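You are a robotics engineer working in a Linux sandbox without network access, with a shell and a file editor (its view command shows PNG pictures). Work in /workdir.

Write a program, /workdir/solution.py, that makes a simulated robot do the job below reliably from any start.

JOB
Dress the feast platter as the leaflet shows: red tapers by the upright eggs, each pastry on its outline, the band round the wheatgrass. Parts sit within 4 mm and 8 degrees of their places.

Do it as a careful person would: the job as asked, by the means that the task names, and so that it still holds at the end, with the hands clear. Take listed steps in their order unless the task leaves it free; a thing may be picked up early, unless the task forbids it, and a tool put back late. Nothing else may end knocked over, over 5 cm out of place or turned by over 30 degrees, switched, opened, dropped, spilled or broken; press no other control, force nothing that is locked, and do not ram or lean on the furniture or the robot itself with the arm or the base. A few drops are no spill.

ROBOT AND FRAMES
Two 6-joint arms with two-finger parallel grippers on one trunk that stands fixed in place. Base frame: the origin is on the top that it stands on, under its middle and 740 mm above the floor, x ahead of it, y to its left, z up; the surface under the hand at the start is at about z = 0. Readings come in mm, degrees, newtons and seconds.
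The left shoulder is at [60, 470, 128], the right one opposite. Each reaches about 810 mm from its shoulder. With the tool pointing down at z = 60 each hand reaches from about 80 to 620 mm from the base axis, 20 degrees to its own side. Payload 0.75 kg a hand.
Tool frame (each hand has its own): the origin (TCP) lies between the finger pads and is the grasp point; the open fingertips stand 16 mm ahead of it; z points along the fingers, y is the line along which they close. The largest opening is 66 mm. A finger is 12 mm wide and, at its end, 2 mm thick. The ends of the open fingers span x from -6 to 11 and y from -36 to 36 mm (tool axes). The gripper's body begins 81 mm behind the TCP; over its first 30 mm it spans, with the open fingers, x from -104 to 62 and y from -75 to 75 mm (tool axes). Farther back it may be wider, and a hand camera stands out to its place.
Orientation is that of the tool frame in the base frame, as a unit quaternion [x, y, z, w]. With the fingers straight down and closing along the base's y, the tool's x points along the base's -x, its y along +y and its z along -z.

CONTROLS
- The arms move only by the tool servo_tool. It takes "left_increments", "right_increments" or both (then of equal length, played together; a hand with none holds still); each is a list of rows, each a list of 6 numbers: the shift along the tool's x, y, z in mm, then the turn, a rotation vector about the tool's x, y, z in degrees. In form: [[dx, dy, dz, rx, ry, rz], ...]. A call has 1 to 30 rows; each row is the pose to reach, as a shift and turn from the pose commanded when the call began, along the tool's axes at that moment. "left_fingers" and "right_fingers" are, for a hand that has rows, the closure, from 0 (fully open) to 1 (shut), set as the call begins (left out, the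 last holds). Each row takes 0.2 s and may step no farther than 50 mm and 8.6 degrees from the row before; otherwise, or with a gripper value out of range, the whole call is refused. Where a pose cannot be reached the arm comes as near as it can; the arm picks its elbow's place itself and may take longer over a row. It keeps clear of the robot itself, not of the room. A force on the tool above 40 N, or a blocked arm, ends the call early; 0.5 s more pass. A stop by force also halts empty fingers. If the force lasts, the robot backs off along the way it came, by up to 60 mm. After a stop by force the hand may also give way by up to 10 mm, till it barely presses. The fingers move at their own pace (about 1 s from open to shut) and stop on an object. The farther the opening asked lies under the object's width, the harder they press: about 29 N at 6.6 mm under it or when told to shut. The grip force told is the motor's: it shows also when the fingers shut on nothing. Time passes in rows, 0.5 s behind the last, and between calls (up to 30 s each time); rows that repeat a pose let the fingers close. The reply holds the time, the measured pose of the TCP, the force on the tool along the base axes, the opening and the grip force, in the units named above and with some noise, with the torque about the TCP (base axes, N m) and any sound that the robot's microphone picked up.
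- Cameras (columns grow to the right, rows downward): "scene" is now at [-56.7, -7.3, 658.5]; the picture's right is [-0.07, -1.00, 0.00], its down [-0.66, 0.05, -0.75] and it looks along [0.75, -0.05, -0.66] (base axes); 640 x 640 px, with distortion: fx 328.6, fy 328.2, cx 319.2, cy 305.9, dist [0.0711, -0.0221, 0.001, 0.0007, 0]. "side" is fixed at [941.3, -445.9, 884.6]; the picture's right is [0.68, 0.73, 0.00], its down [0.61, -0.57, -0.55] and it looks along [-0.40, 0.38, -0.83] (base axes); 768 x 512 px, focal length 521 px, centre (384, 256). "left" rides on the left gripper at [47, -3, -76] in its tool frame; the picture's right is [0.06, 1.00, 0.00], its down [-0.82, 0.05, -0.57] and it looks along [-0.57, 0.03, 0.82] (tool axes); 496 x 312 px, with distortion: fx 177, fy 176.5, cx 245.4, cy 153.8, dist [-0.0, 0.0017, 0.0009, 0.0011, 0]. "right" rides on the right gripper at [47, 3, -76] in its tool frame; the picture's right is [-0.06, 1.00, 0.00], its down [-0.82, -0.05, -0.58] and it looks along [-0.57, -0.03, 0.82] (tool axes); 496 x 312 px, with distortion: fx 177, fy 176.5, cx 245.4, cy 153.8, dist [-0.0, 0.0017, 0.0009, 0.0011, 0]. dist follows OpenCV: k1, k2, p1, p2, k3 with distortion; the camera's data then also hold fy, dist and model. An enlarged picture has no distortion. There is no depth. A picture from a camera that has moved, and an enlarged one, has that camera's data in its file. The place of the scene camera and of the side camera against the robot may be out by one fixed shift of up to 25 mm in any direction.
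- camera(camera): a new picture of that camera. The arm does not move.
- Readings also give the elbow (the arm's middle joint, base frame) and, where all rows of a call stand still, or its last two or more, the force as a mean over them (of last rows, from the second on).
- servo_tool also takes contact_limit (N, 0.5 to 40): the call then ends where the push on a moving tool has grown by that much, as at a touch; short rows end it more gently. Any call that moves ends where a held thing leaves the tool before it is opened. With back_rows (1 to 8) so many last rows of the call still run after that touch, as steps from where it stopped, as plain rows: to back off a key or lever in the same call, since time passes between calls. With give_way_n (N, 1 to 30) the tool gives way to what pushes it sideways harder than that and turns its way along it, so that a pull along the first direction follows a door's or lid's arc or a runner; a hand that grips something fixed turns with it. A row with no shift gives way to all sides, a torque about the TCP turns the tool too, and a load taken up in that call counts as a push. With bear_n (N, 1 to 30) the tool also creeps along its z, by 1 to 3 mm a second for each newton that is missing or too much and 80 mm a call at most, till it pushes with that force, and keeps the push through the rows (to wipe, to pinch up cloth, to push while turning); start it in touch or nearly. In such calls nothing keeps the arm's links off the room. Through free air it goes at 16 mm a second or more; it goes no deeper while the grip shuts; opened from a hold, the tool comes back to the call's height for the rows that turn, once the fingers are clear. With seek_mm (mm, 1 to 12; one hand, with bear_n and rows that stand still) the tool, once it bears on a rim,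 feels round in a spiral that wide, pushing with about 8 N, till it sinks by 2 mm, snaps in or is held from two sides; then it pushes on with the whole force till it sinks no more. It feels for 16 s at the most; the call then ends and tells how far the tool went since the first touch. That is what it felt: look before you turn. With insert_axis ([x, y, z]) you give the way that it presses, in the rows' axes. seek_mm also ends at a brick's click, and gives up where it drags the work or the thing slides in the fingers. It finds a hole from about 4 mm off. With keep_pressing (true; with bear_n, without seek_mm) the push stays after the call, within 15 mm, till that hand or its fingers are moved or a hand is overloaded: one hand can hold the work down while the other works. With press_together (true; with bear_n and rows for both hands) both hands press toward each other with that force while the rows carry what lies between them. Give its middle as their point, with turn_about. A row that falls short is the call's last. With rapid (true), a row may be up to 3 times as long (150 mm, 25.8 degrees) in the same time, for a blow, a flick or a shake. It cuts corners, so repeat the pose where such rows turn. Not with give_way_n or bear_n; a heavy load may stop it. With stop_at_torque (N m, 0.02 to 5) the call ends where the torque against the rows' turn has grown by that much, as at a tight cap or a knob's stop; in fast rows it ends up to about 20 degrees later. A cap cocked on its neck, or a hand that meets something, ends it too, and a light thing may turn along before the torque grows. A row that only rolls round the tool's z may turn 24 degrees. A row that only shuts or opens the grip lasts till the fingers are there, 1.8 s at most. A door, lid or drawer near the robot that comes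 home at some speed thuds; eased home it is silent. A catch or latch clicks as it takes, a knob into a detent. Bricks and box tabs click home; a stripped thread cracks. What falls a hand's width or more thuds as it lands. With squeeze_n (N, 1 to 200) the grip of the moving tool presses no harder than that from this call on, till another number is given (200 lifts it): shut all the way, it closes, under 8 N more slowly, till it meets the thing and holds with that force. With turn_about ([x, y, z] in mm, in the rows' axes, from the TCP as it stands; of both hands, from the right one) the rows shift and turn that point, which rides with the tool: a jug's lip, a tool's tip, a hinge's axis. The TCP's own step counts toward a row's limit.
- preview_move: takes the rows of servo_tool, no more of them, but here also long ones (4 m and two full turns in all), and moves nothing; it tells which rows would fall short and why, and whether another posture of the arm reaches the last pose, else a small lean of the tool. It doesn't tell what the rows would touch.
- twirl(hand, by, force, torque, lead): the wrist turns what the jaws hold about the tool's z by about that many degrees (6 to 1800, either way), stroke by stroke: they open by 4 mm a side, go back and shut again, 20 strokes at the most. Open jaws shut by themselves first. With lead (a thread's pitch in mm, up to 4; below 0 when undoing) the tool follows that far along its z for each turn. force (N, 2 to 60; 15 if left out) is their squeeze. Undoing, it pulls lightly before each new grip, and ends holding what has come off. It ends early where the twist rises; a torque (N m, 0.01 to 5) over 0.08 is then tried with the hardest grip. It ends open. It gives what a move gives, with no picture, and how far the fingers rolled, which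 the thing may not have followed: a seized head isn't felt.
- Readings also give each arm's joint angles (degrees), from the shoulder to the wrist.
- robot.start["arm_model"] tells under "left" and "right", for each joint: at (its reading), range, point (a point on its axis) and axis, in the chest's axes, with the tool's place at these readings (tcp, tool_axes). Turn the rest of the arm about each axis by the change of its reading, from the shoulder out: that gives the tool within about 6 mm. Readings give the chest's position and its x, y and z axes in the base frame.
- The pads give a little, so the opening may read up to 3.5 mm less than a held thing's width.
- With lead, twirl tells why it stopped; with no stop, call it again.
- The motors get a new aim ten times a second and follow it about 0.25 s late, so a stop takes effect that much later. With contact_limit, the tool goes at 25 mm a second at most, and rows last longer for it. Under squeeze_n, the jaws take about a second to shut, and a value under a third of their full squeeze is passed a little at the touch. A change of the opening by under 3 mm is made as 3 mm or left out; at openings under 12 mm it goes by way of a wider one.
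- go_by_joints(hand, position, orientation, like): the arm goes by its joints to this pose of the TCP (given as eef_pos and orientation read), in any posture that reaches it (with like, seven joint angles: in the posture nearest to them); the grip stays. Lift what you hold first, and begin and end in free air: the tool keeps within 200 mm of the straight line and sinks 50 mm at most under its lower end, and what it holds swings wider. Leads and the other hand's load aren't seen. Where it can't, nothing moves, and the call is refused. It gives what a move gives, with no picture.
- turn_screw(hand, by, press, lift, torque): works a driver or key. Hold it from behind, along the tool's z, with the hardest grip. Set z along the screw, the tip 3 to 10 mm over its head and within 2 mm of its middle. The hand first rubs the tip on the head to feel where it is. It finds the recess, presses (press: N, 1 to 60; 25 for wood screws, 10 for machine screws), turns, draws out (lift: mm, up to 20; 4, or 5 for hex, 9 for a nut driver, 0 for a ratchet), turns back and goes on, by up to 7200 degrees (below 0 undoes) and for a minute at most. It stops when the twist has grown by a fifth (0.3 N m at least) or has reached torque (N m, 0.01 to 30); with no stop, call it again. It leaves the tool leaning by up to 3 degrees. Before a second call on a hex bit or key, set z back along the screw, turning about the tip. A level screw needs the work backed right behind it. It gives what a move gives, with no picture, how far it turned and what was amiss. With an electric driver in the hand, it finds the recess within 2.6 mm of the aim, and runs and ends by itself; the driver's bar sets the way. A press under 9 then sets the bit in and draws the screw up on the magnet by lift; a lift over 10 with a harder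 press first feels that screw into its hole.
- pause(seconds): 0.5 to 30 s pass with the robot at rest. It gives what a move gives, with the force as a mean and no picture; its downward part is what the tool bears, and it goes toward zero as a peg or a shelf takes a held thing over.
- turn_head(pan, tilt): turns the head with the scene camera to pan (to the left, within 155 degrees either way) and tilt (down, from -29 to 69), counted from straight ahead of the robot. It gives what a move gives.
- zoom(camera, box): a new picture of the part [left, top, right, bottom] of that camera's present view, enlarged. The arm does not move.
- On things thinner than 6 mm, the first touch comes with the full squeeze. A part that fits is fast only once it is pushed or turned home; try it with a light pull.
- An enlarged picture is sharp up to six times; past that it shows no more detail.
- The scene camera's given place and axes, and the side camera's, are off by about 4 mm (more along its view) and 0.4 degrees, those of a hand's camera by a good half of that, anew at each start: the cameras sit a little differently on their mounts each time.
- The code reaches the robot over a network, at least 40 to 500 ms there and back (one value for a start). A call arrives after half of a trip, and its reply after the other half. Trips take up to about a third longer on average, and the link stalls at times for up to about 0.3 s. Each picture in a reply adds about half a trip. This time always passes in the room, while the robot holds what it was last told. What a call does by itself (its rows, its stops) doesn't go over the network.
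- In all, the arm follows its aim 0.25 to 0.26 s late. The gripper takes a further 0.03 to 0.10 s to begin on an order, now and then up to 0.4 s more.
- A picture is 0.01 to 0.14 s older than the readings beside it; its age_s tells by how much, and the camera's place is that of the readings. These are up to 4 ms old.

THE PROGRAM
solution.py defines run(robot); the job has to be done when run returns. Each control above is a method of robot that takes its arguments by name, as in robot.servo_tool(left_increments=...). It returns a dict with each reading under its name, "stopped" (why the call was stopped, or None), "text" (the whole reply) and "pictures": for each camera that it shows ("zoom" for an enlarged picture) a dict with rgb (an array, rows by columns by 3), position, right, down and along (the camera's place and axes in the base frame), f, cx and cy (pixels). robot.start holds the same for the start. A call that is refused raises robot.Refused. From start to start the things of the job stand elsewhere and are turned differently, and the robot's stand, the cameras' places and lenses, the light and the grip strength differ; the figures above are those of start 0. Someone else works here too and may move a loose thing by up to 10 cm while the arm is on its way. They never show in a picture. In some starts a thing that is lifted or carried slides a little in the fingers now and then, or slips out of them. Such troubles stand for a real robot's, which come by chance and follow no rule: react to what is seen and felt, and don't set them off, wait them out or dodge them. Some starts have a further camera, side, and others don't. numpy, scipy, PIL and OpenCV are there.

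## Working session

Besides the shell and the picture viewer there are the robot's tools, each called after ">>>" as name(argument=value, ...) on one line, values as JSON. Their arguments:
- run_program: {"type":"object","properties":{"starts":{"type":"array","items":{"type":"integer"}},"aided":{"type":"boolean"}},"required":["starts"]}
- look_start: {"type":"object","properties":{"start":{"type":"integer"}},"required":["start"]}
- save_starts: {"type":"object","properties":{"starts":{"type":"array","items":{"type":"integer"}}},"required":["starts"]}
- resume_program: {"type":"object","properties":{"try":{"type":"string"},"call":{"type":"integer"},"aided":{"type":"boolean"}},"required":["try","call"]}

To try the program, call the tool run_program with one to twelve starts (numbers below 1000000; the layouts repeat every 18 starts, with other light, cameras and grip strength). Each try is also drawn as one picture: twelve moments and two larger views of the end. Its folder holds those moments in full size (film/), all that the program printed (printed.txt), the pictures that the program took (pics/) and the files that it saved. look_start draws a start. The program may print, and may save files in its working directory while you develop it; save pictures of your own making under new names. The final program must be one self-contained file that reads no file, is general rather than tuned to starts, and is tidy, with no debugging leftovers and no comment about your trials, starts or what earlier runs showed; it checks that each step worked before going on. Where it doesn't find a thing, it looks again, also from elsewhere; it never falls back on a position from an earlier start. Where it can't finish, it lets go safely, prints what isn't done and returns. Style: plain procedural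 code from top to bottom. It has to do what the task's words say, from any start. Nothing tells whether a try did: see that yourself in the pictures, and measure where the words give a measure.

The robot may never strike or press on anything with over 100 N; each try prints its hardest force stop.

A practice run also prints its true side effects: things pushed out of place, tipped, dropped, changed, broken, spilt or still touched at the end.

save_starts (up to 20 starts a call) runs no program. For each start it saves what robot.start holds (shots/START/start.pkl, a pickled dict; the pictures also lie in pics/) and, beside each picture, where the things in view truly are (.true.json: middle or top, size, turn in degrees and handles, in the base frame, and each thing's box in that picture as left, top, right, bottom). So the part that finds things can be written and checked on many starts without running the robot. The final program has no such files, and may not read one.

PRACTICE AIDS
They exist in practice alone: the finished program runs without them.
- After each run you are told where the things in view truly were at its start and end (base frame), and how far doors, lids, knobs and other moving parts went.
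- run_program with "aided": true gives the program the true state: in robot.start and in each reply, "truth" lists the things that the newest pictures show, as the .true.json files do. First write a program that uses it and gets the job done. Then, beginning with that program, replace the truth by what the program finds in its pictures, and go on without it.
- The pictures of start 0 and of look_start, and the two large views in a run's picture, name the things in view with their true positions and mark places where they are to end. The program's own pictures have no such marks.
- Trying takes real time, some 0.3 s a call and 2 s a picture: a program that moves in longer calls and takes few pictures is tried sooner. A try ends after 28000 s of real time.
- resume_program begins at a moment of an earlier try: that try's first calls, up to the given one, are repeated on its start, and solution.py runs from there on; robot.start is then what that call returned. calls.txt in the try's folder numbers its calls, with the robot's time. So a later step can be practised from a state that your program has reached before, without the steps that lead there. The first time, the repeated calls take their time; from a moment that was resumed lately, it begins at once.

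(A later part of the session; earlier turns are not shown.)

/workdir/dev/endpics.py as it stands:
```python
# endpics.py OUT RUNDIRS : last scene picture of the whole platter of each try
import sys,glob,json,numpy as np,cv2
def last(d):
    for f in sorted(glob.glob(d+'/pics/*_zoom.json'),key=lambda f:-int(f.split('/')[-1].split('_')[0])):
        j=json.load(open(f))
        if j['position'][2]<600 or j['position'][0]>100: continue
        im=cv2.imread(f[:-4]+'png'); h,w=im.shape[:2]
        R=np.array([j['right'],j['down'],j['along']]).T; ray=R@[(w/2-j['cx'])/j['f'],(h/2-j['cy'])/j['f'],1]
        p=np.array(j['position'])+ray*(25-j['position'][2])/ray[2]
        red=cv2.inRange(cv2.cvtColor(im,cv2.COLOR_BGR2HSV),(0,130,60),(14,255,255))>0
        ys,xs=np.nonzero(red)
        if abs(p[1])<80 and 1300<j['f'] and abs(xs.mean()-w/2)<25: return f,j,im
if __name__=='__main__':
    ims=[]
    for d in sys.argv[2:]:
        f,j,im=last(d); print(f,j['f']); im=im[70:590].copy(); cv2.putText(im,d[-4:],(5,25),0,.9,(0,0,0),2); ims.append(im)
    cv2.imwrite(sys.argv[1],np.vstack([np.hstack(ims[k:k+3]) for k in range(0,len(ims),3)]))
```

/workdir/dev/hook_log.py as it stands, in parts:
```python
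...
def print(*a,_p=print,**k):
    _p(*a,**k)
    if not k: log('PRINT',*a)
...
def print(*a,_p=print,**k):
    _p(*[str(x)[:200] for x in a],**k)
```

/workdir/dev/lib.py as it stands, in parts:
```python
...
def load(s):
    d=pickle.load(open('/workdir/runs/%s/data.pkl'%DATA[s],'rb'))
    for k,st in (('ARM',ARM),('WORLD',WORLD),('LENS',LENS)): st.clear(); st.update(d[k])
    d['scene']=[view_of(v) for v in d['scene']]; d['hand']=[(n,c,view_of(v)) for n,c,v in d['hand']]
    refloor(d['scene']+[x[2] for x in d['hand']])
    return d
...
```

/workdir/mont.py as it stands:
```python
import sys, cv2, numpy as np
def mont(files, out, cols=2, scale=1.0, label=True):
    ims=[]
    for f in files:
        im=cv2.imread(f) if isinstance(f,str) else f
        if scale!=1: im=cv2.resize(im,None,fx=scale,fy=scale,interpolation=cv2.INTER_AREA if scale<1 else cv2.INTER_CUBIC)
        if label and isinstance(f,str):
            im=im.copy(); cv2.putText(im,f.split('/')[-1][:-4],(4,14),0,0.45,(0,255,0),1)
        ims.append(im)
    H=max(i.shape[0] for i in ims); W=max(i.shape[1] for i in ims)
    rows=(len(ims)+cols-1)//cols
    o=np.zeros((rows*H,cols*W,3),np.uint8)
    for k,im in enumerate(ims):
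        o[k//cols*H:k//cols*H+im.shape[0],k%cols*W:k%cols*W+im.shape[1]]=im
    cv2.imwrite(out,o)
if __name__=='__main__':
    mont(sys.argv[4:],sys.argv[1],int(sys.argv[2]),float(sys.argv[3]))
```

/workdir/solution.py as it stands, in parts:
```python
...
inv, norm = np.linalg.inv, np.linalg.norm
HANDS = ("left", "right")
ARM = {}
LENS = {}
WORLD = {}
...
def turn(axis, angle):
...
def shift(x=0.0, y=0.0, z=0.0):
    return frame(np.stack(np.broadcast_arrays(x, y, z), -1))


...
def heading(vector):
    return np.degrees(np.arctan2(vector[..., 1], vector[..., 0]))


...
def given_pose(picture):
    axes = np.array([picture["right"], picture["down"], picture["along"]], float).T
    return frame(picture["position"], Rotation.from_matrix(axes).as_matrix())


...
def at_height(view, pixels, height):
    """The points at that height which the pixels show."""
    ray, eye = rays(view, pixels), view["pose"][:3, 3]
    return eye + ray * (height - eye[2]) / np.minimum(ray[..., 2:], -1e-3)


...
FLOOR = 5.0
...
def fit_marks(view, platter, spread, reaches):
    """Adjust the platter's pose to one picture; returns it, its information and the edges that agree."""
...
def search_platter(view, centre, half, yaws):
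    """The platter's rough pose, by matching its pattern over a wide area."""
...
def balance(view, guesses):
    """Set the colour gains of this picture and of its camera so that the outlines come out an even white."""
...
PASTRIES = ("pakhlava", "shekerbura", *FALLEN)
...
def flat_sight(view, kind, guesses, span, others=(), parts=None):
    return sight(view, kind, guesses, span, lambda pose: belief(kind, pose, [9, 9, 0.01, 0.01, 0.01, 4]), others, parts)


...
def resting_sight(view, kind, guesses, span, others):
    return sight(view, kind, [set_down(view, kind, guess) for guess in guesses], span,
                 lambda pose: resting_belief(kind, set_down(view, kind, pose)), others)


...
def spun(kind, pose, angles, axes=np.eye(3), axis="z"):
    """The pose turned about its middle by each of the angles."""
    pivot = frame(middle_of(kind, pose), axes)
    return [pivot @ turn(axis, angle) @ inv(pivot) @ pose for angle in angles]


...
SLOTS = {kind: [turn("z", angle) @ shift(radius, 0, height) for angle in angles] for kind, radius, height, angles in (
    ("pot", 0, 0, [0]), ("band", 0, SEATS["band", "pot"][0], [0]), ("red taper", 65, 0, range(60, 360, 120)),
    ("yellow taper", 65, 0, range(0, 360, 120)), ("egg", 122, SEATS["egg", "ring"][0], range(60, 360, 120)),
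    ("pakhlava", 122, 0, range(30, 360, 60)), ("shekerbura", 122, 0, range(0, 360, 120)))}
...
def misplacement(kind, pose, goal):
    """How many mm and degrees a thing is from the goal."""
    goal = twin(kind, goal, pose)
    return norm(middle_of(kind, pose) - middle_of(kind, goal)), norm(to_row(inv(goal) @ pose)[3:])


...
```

```bash
cd /workdir && sed -n '297,356p;421,498p;953,982p;1098,1117p;1211,1258p;2005,2038p;2400,2466p' solution.py; grep -n "^SLOTS\|^STEPS\|^ORDER" -A8 solution.py | head -40; cat runs/038_start2012/pics/1081_zoom.json
```

```text
def given_pose(picture):
    axes = np.array([picture["right"], picture["down"], picture["along"]], float).T
    return frame(picture["position"], Rotation.from_matrix(axes).as_matrix())


def camera_pose(camera):
    return WORLD["scene"] if camera == "scene" else tool(camera) @ ARM[camera]["mount"]


def project(view, points):
    local = apply(inv(view["pose"]), points)
    return local[..., :2] / np.maximum(local[..., 2:], 1) * view["f"] + view["centre"]


def rays(view, pixels):
    local = (np.asarray(pixels, float) - view["centre"]) / view["f"]
    return unit(np.concatenate([local, np.ones(local.shape[:-1] + (1,))], -1) @ view["pose"][:3, :3].T)


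def at_height(view, pixels, height):
    """The points at that height which the pixels show."""
    ray, eye = rays(view, pixels), view["pose"][:3, 3]
    return eye + ray * (height - eye[2]) / np.minimum(ray[..., 2:], -1e-3)


def sample(image, pixels):
    """Interpolated values at the pixels, not-a-number outside the picture."""
    flat = pixels.reshape(-1, 2).astype(np.float32) - 0.5
    grid = np.pad(flat, ((0, 1000 - len(flat) % 1000), (0, 0))).reshape(-1, 1000, 2)
    values = cv2.remap(image, grid[..., 0], grid[..., 1], cv2.INTER_LINEAR, borderValue=(np.nan,) * 4)
    return values.reshape((-1,) + image.shape[2:])[:len(flat)].reshape(pixels.shape[:-1] + image.shape[2:])


def look(robot, camera, points=None):
    """An enlarged picture that takes in the given points, or the whole view."""
    lens = LENS[camera]
    size = np.array(lens["rgb"].shape[1::-1], float)
    middle, share = size / 2, 1.0
    if points is not None:
        local = apply(inv(camera_pose(camera)), points)
        flat = np.clip(local[:, :2] / np.maximum(local[:, 2:], 10), -1.6, 1.6)
        k1, k2 = np.asarray(lens.get("dist", (0, 0)))[:2]
        square = np.sum(flat ** 2, 1, keepdims=True)
        pixels = np.clip(flat * (1 + k1 * square + k2 * square ** 2) * lens["f"] + [lens["cx"], lens["cy"]], 0, size)
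        share = np.clip(np.max(np.ptp(pixels, axis=0) / size), 1 / 6, 1)
        middle = np.clip((pixels.min(0) + pixels.max(0)) / 2, share * size / 2, size - share * size / 2)
    window = np.r_[middle - share * size / 2, middle + share * size / 2].round().astype(int).tolist()
    return as_view(camera, robot.zoom(camera=camera, box=window)["pictures"]["zoom"])


def as_view(camera, picture):
    view = dict(camera=camera, image=picture["rgb"].astype(np.float32) * LENS[camera]["gain"], f=picture["f"],
                centre=np.array([picture["cx"], picture["cy"]]), pose=WORLD["scene"], arms=arm_bodies(camera))
    if camera != "scene":
        view["q"] = link_angles(camera, given_pose(picture) @ inv(ARM[camera]["given_mount"]))
        view["tool"] = tool_at(camera, view["q"])
        view["pose"] = view["tool"] @ ARM[camera]["mount"]
    return view


def fit_marks(view, platter, spread, reaches):
    """Adjust the platter's pose to one picture; returns it, its information and the edges that agree."""
    start, bias = platter, np.zeros(3)
    prior = np.diag(1 / np.r_[spread, 0.3, 0.3, 1.0] ** 2)
    for reach in reaches:
        good, found, across, glare = mark_edges(view, platter, reach)
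        if good.sum() < 12:
            return start, prior[:6, :6], 0
        for _ in range(3):
            def misfit(change):
                wider, blur, shine = bias + change[6:]
                pixels = project(view, apply(platter @ from_row(change[:6]), MARK_POINTS + wider * MARK_NORMALS))
                return (np.sum((pixels - found) * across, 1) + blur + shine * glare)[good]
            error, slope = jacobian(misfit, 9)
            weight = 1 / (0.3 * (1 + (4 * error / reach) ** 2)) ** 2
            information = slope.T @ (slope * weight[:, None]) + prior
            gone = np.r_[to_row(inv(start) @ platter), bias]
            change = -np.linalg.solve(information, slope.T @ (weight * error) + prior @ gone)
            platter, bias = platter @ from_row(change[:6]), bias + change[6:]
    return platter, inv(inv(information)[:6, :6]), int(np.sum(np.abs(error) < 0.8))


def search_platter(view, centre, half, yaws):
    """The platter's rough pose, by matching its pattern over a wide area."""
    image = np.nan_to_num(top_view(view, centre, half + 180, FLOOR, 3))
    lit, warm = np.float32(image[..., 0] > 45), np.clip(warmth(image), 0.03, 0.55)
    weight = cv2.GaussianBlur(lit, (0, 0), 9) + 1e-3
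    flat = lit * (cv2.GaussianBlur(warm * lit, (0, 0), 9) / weight - warm)
    flat /= np.sqrt(cv2.GaussianBlur(flat ** 2, (0, 0), 9) / weight) + 0.05
    best = (-np.inf, None)
    for yaw in yaws:
        pattern = np.zeros((121, 121), np.float32)
        cv2.circle(pattern, (60, 60), 59, 0.4, -1)
        cv2.circle(pattern, (60, 60), 55, -0.4, -1)
        for mark in MARKS:
            cv2.fillPoly(pattern, [np.int32((apply(turn("z", yaw), mark)[:, :2] / 3 + 60) * 16)], 1.0, shift=4)
        _, score, _, at = cv2.minMaxLoc(cv2.matchTemplate(flat, pattern, cv2.TM_CCORR))
        if score > best[0]:
            best = (score, shift(*(np.asarray(centre[:2]) - half + 3 * np.array(at)), FLOOR) @ turn("z", yaw))
    return best[1]


def best_fit(view, guesses):
    return max((fit_marks(view, guess, [20, 20, 20, 5, 5, 5], (16, 12, 8, 6, 4, 3, 2)) for guess in guesses),
               key=lambda fit: fit[2])


def balance(view, guesses):
    """Set the colour gains of this picture and of its camera so that the outlines come out an even white."""
    casts = np.float32([[1, 1, 1], [0.9, 1, 1.25], [0.85, 1.05, 1.5], [1.1, 1, 0.85]])
    (platter, _, count), cast = max(((best_fit(dict(view, image=view["image"] * cast), guesses), cast)
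                                     for cast in casts), key=lambda trial: trial[0][2])
    if count >= 120:
        colours = sample(view["image"], project(view, apply(platter, MARK_POINTS - 5 * MARK_NORMALS)))
        gain = np.float32(200 / np.median(colours[(warmth(colours * cast) < 0.25) & (colours[:, 0] > 60)], 0))
        view["image"], LENS[view["camera"]]["gain"] = view["image"] * gain, LENS[view["camera"]]["gain"] * gain


def level_world(robot):
    """Find the platter and correct the scene camera's pose so that the platter lies level on the table."""
    centre = np.array([510.0, 0])
    for half in (180, 300):
        view = look(robot, "scene", around(centre, half + 150))
        platter = search_platter(view, centre, half, range(-60, 60, 3))
        view = look(robot, "scene", around(platter[:3, 3], 185))
        balance(view, [platter])
        platter, _, count = fit_marks(view, platter, [10, 10, 20, 1, 1, 3], (16, 10, 6, 3))
        if count > 150:
            break
    else:
        raise Trouble("the platter was not found")
    view = look(robot, "scene", around(platter[:3, 3], 170))
    platter = fit_marks(view, platter, [10, 10, 20, 1, 1, 3], (4, 2, 2))[0]
    level = shift(*platter[:2, 3], FLOOR) @ turn("z", heading(platter[:3, 0]))
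    WORLD.update(scene=level @ inv(platter) @ WORLD["scene"], platter=level)


# ---------------------------------------------------------------- what the things look like
def sight(view, kind, guesses, span, expect, others, parts=None):
    """Fit a thing to one picture from the best of some guesses; expect gives the belief that goes with a guess."""
    parts = parts or KINDS[kind]["parts"]
    bodies = blockers(view, kind, guesses[0], others)
    rough = span and candidates(view, parts, guesses, span, min(piece["depth"] for piece in parts) / 1.6)
    best = dict(kind=kind, agreement=0.0, view=view)
    for pose in (rough or guesses[:1])[:3]:
        surprise = expect(pose)
        for reach in (4, 2.5, 1.5, 1.2):
            edges = all_edges(view, pose, parts, reach, bodies)
            pose = adjust(kind, pose, [edges], surprise, reach)
        if agreement(edges, pose) >= best["agreement"]:
            best.update(pose=pose, agreement=agreement(edges, pose), edges=edges, visible=edges["clear"].mean(),
                        colouring=colouring(view, kind, pose, others))
        if best["agreement"] > 0.8:
            break
    return best


# ---------------------------------------------------------------- keeping track of the table

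STRIPS = (-570, -430, -290, -150, -10, 110, 230, 360, 480)
FLAT, UPRIGHT = np.cos(np.radians([5, 41]))
# For a thing in a fitting: how high it sits, the height on it at which it is held, and its play there.
SEATS = {("egg", "cup"): (3.3, 25, 4), ("egg", "ring"): (2, 25, 0.6), ("band", "pot"): (36, 0, 2.5),
         ("pot", "collar"): (0, 3, 0.5), ("red taper", "socket"): (0, 7, 0.4), ("yellow taper", "socket"): (0, 7, 0.4)}
LIKENESS = {"pot": 0.27, "red taper": 0.5, "yellow taper": 0.47, "band": 0.36, "egg": 0.5, "pakhlava": 0.45,
            "shekerbura": 0.42, "platter": 0.4, **dict.fromkeys(FALLEN, 0.4)}


def resting_belief(kind, pose):
    """What is expected of a thing that rests somewhere about this pose."""
    if downhill(kind, pose) is not None:
        return belief(kind, pose, [8, 8, 0.4, 1.5, 1.5, 15] if pose[2, 2] > FLAT else [8, 8, 1.5, 4, 4, 15])
    if seat(kind, pose):
        (point, place, play), rough = seat(kind, pose), belief(kind, pose, [8, 8, 8, 4, 4, 15])
        return lambda trial: np.r_[rough(trial), (apply(trial, point) - place) / [play, play, 0.7]]
    tilt = 1.0 if pose[2, 2] > 0.999 and not on_platter(pose) else 4.0
    return belief(kind, pose, [8, 8, 8, tilt, tilt, 15], grounded=True)


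def resting_sight(view, kind, guesses, span, others):
    return sight(view, kind, [set_down(view, kind, guess) for guess in guesses], span,
                 lambda pose: resting_belief(kind, set_down(view, kind, pose)), others)


def convincing(seen, share=1.0, visible=0.25):
    return seen["agreement"] > share * LIKENESS[seen["kind"]] and seen["visible"] > visible and seen["colouring"] > 0.5


def recheck(view):
    """Confirm, follow or forget each known thing that the picture should show.

    What was once seen to sit in its fitting on the platter stays there as long as its colours show.
    """
    for thing in [thing for thing in scenery() if sort_of(thing["kind"]) in LOOSE]:
        kind, pose, others = thing["kind"], thing["pose"], scenery(thing)
        bodies = blockers(view, kind, pose, others)
        edges = framed(view, kind, pose) and all_edges(view, pose, KINDS[kind]["parts"], 1.2, bodies)
        if not edges or edges["clear"].mean() < 0.3:
            continue
        borne, thing["view"] = agreement(edges, pose), view
        shows = on_platter(pose) and colouring(view, kind, pose, others) > 0.5
        if borne < 1.3 * LIKENESS[kind] and not (shows and thing.get("seated") and kind not in PASTRIES):
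            seen = not thing.get("perched") and resting_sight(view, kind, spun(kind, pose, (0, -6, 6)), 8, others)
            if seen and convincing(seen, 0.9) and seen["agreement"] > borne + 0.12:
                thing.update(seen)
            elif borne < 0.55 * LIKENESS[kind] and edges["clear"].mean() > 0.45 and not (shows and in_place(thing)):
                forget(thing)
        thing["seated"] = in_place(thing)


def move_platter(pose):
    for thing in scenery():
        if sort_of(thing["kind"]) in LOOSE and on_platter(thing["pose"]):
            thing["pose"] = pose @ inv(WORLD["platter"]) @ thing["pose"]
    WORLD["platter"] = pose


def find_platter(robot, wide=True):
    """Follow the platter, with what lies on it; returns the picture, or nothing where it is not found nearby."""
    for span, yaws in ((10, (0, -3, 3)), (140, range(-56, 57, 4)))[:1 + wide]:
        for _ in range(2):
            before = WORLD["platter"]
            view = look(robot, "scene", around(before[:3, 3], 165 + span, 0, 60))
            others = [thing for thing in scenery() if thing["kind"] != "platter"]
            seen = flat_sight(view, "platter", spun("platter", before, yaws), span, others)
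            if seen["agreement"] < LIKENESS["platter"] * (0.6 if span > 10 else 1):
                break
            move_platter(shift(*seen["pose"][:2, 3], FLOOR) @ turn("z", heading(seen["pose"][:3, 0])))
            if span == 10:
                return view
            span, yaws = 10, (0, -3, 3)
    if wide:
        raise Trouble("the platter was not found")
    return None


def twin(kind, goal, pose):
    """Of the poses that look the same as the goal, the one nearest to the pose."""
    between = (inv(goal) @ pose)[:2, :2]
    yaw = np.degrees(np.arctan2(between[1, 0] - between[0, 1], between[0, 0] + between[1, 1]))
    return goal @ turn("z", yaw - (wrap(yaw, 360 / len(HANDLING[kind]["spins"])) if kind in PASTRIES else 0))


def misplacement(kind, pose, goal):
    """How many mm and degrees a thing is from the goal."""
    goal = twin(kind, goal, pose)
    return norm(middle_of(kind, pose) - middle_of(kind, goal)), norm(to_row(inv(goal) @ pose)[3:])


def fills(thing, slot):
    """Whether the thing is in the slot; a pastry is judged more strictly until it has once been seen to be."""
    distance, angle = misplacement(thing["kind"], thing["pose"], WORLD["platter"] @ slot)
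    return distance < (4 if thing["kind"] not in PASTRIES else 3.3 if thing.get("seated") else 2.7) and angle < 6


def in_place(thing):
    return any(fills(thing, slot) for slot in SLOTS.get(thing["kind"], ()))


def open_slots(kinds):
    return [(kind, slot) for kind in kinds for slot in SLOTS.get(kind, ())
            if not any(thing["kind"] == kind and fills(thing, slot) for thing in WORLD["things"])]


def next_step():
    """The kinds of the first step that is neither done nor given up."""
    return next((kinds for kinds in STEPS if open_slots(kinds) and kinds not in WORLD["abandoned"]), ())


# ---------------------------------------------------------------- taking and putting down
                attempt(robot, put, hand, [])
        if ARM[hand]["held"] is not None:
            if holding(hand):
                attempt(robot, drop_low, hand)
            thing["pose"], ARM[hand]["held"], WORLD["dropped"] = tool(hand) @ thing["in_hand"], None, True
            forget(thing)
        attempt(robot, withdraw, hand)


def prepare(robot):
    park(robot)
    for hand in HANDS:
        anchor(robot, hand)
    if "home" not in WORLD:
        level_world(robot)
        WORLD["home"] = WORLD["platter"]
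    find_furniture(robot)
    for hand in HANDS:
        survey(robot, True)
        calibrate(robot, hand)


def off_home():
    return wrap(heading(WORLD["home"][:3, 0]) - heading(WORLD["platter"][:3, 0]))


def work(robot):
    """Look how things stand and do what comes next."""
    park(robot)
    if WORLD["doubt"] > 0:
        attempt(robot, find_furniture)
    if WORLD.pop("dropped", False):
        find_platter(robot)
        hunt(robot, *WORLD["lost"][-1])
    survey(robot, WORLD["doubt"] >= 1)
    while WORLD["lost"]:
        look_around(robot, *WORLD["lost"].pop(), 3)
    WORLD["step"] = next_step()
    if WORLD["step"]:
        advance(robot, WORLD["step"])
    elif abs(off_home()) > 6:
        turn_platter(robot, off_home())
    else:
        WORLD["finished"] = True


def run(robot):
    take_stock(robot)
    if not any(attempt(robot, prepare) for _ in range(3)):
        let_go(robot)
        print("Not done: nothing was put on the platter.")
        return
    fewest = len(open_slots(LOOSE))
    for _ in range(90):
        worked = attempt(robot, work)
        if not worked:
            let_go(robot)
        WORLD["doubt"] = 0 if len(open_slots(LOOSE)) < fewest else WORLD["doubt"] + (0.3 if worked else 1)
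        fewest = min(fewest, len(open_slots(LOOSE)))
        if WORLD["finished"] or (WORLD["doubt"] > PATIENCE and not WORLD["step"]):
            break
        if WORLD["doubt"] > PATIENCE:
            WORLD.update(abandoned=WORLD["abandoned"] + [WORLD["step"]], doubt=0)
    attempt(robot, park)
    undone = [f"{len(open_slots([kind]))} x {kind} not in place" for kind in LOOSE if open_slots([kind])]
    undone += ["the platter is not turned back"] * int(abs(off_home()) > 10)
    print("Not done: " + "; ".join(undone) + "." if undone else "The platter is dressed.")
1997:STEPS = (("pot",), ("band",), ("red taper", "yellow taper"), ("egg",), ("pakhlava",), ("shekerbura",))
1998-PATIENCE = 8
1999:SLOTS = {kind: [turn("z", angle) @ shift(radius, 0, height) for angle in angles] for kind, radius, height, angles in (
2000-    ("pot", 0, 0, [0]), ("band", 0, SEATS["band", "pot"][0], [0]), ("red taper", 65, 0, range(60, 360, 120)),
2001-    ("yellow taper", 65, 0, range(0, 360, 120)), ("egg", 122, SEATS["egg", "ring"][0], range(60, 360, 120)),
2002-    ("pakhlava", 122, 0, range(30, 360, 60)), ("shekerbura", 122, 0, range(0, 360, 120)))}
2003-
2004-
2005-def twin(kind, goal, pose):
2006-    """Of the poses that look the same as the goal, the one nearest to the pose."""
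2007-    between = (inv(goal) @ pose)[:2, :2]
{"position": [-63.7, -5.2, 647.5], "right": [-0.0538, -0.9985, 0.0], "down": [-0.7414, 0.04, -0.6699], "along": [0.6689, -0.0361, -0.7425], "f": 1491.4, "cx": 336.6, "cy": 353.1, "age_s": 0.04}
```

```bash
cd /workdir && cat > dev/measure_end.py <<'E'
# measure_end.py RUNDIRS : pastry offsets from their outlines in the last scene picture of each try
exec(open('dev/lib.py').read())
import endpics
load(0); WORLD.update(fixed=[],things=[],boards=[],edge=740)
for h in HANDS: ARM[h]['held']=None
for d in sys.argv[1:]:
    f,j,im=endpics.last(d)
    v=dict(camera='scene',image=im[...,::-1].astype(np.float32),f=j['f'],centre=np.array([j['cx'],j['cy']]),pose=given_pose(j),arms=[])
    # camera pose and colour gain from the bare platter at the try's beginning
    best=None
    for g in sorted(glob.glob(d+'/pics/*_zoom.json'),key=lambda f:int(f.split('/')[-1].split('_')[0]))[1:3]:
        k=json.load(open(g)); w=dict(camera='scene',image=cv2.imread(g[:-4]+'png')[...,::-1].astype(np.float32),f=k['f'],centre=np.array([k['cx'],k['cy']]),pose=given_pose(k),arms=[])
        LENS['scene']['gain']=np.ones(3,np.float32)
        P=search_platter(w,at_height(w,np.array([320.,320]),FLOOR)[:2],60,range(-60,60,3)); balance(w,[P])
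        P,_,n=fit_marks(w,P,[10,10,20,1,1,3],(16,10,6,3,2,2))
    level=shift(*P[:2,3],FLOOR)@turn('z',heading(P[:3,0]))
    v['pose']=WORLD['scene']=level@inv(P)@w['pose']; v['image']*=LENS['scene']['gain']; WORLD['platter']=level
    for span,yaws in ((140,range(-12,13,3)),(10,(0,-3,3)),(10,(0,))):
        ideal=[dict(kind=k,pose=WORLD['platter']@s) for k in SLOTS for s in SLOTS[k]] if span==10 else []
        s=flat_sight(v,'platter',spun('platter',WORLD['platter'],yaws),span,ideal)
        WORLD['platter']=shift(*s['pose'][:2,3],FLOOR)@turn('z',heading(s['pose'][:3,0]))
    ideal=[dict(kind=k,pose=WORLD['platter']@s) for k in SLOTS for s in SLOTS[k]]; out=[]
    for t in ideal:
        if t['kind'] in PASTRIES:
            s=resting_sight(v,t['kind'],spun(t['kind'],t['pose'],(0,-6,6,-12,12)),10,[o for o in ideal if o is not t])
            out.append((*misplacement(t['kind'],s['pose'],t['pose']),s['agreement']))
    o=np.array(out); print(d[-4:],'pak',' '.join('%.1f'%x for x in o[:6,0]),'| shek',' '.join('%.1f'%x for x in o[6:,0]),'| max deg %.1f'%o[:,1].max(),'| min fit %.2f'%o[:,2].min())
E
python3 dev/measure_end.py runs/037_start20* runs/038_start20* 2>&1 | tail -30; md5sum solution.py runs/037_start2000/solution.py runs/038_start2023/solution.py; grep -n "open(\|pickle\|truth\|imwrite\|\.save" solution.py; head -24 solution.py
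```

```text
2000 pak 1.7 1.3 1.2 1.5 3.2 1.6 | shek 0.9 2.5 0.6 | max deg 1.8 | min fit 0.46
2001 pak 0.4 2.0 1.2 2.1 1.4 2.5 | shek 2.1 1.2 0.8 | max deg 2.4 | min fit 0.43
2002 pak 1.6 1.3 0.5 1.1 0.9 1.0 | shek 2.5 1.3 0.4 | max deg 1.7 | min fit 0.54
2003 pak 1.2 0.9 1.3 1.6 1.9 2.3 | shek 1.0 1.1 1.0 | max deg 2.7 | min fit 0.48
2004 pak 1.5 0.8 0.9 2.6 0.9 1.7 | shek 0.1 1.4 1.5 | max deg 2.5 | min fit 0.48
2005 pak 1.5 1.2 1.6 1.1 1.3 1.8 | shek 2.0 1.1 0.6 | max deg 2.0 | min fit 0.50
2006 pak 1.5 2.3 0.6 1.7 1.0 1.4 | shek 1.8 0.3 0.4 | max deg 1.3 | min fit 0.49
2007 pak 0.9 1.5 0.9 1.1 0.9 2.0 | shek 1.0 1.1 1.2 | max deg 1.7 | min fit 0.51
2008 pak 0.6 1.8 1.0 1.5 1.7 1.2 | shek 2.0 1.2 0.8 | max deg 3.8 | min fit 0.42
2009 pak 1.5 0.8 0.7 1.2 0.8 1.0 | shek 1.0 1.0 2.7 | max deg 2.7 | min fit 0.42
2010 pak 1.9 1.6 1.0 0.8 1.1 1.7 | shek 1.1 1.2 0.3 | max deg 2.0 | min fit 0.44
2011 pak 0.9 1.0 2.1 1.5 1.7 2.6 | shek 1.1 3.0 2.0 | max deg 2.5 | min fit 0.51
2012 pak 1.9 0.6 1.4 1.2 1.0 1.4 | shek 2.2 0.7 1.3 | max deg 2.0 | min fit 0.50
2013 pak 1.0 1.2 0.9 2.4 2.1 1.4 | shek 2.2 0.6 0.9 | max deg 2.1 | min fit 0.52
2014 pak 1.4 0.9 0.6 1.6 1.8 2.0 | shek 1.4 1.1 1.0 | max deg 1.9 | min fit 0.52
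2015 pak 0.6 1.7 1.5 0.4 1.5 2.2 | shek 1.2 2.6 0.8 | max deg 2.1 | min fit 0.41
2016 pak 0.8 0.7 1.4 2.0 2.1 2.3 | shek 0.9 0.3 0.7 | max deg 3.1 | min fit 0.48
2017 pak 0.6 1.1 0.8 0.7 1.2 3.1 | shek 1.4 1.4 0.9 | max deg 1.8 | min fit 0.42
2018 pak 0.9 2.0 0.6 1.2 1.7 1.6 | shek 1.4 1.0 1.7 | max deg 2.3 | min fit 0.45
2019 pak 2.0 1.3 0.7 1.3 2.3 2.0 | shek 0.7 0.7 1.2 | max deg 2.0 | min fit 0.42
2020 pak 3.2 1.4 1.5 1.4 2.5 2.4 | shek 1.0 2.5 1.0 | max deg 2.6 | min fit 0.43
2021 pak 1.9 2.5 1.7 2.1 1.5 1.7 | shek 1.1 1.9 0.6 | max deg 2.1 | min fit 0.51
2022 pak 1.5 1.3 0.4 2.5 1.4 1.6 | shek 0.8 1.0 0.5 | max deg 1.9 | min fit 0.48
2023 pak 0.4 1.2 0.7 1.2 1.3 1.4 | shek 3.0 2.5 0.7 | max deg 1.8 | min fit 0.48
f0d68a4ef121054620c14881dcc7a83e  solution.py
f0d68a4ef121054620c14881dcc7a83e  runs/037_start2000/solution.py
f0d68a4ef121054620c14881dcc7a83e  runs/038_start2023/solution.py
"""Dress the feast platter: wheatgrass, band, tapers, eggs, pakhlava, shekerbura.

Neither arm reaches the far side of the platter, so both hands turn it by its rim
between placements and turn it back at the end. Units are mm and degrees.
"""
import itertools

import cv2
import numpy as np
from numpy.lib.stride_tricks import sliding_window_view
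from scipy.spatial import ConvexHull
from scipy.spatial.transform import Rotation

inv, norm = np.linalg.inv, np.linalg.norm
HANDS = ("left", "right")
ARM = {}
LENS = {}
WORLD = {}


class Trouble(Exception):
    """A step did not work."""
```

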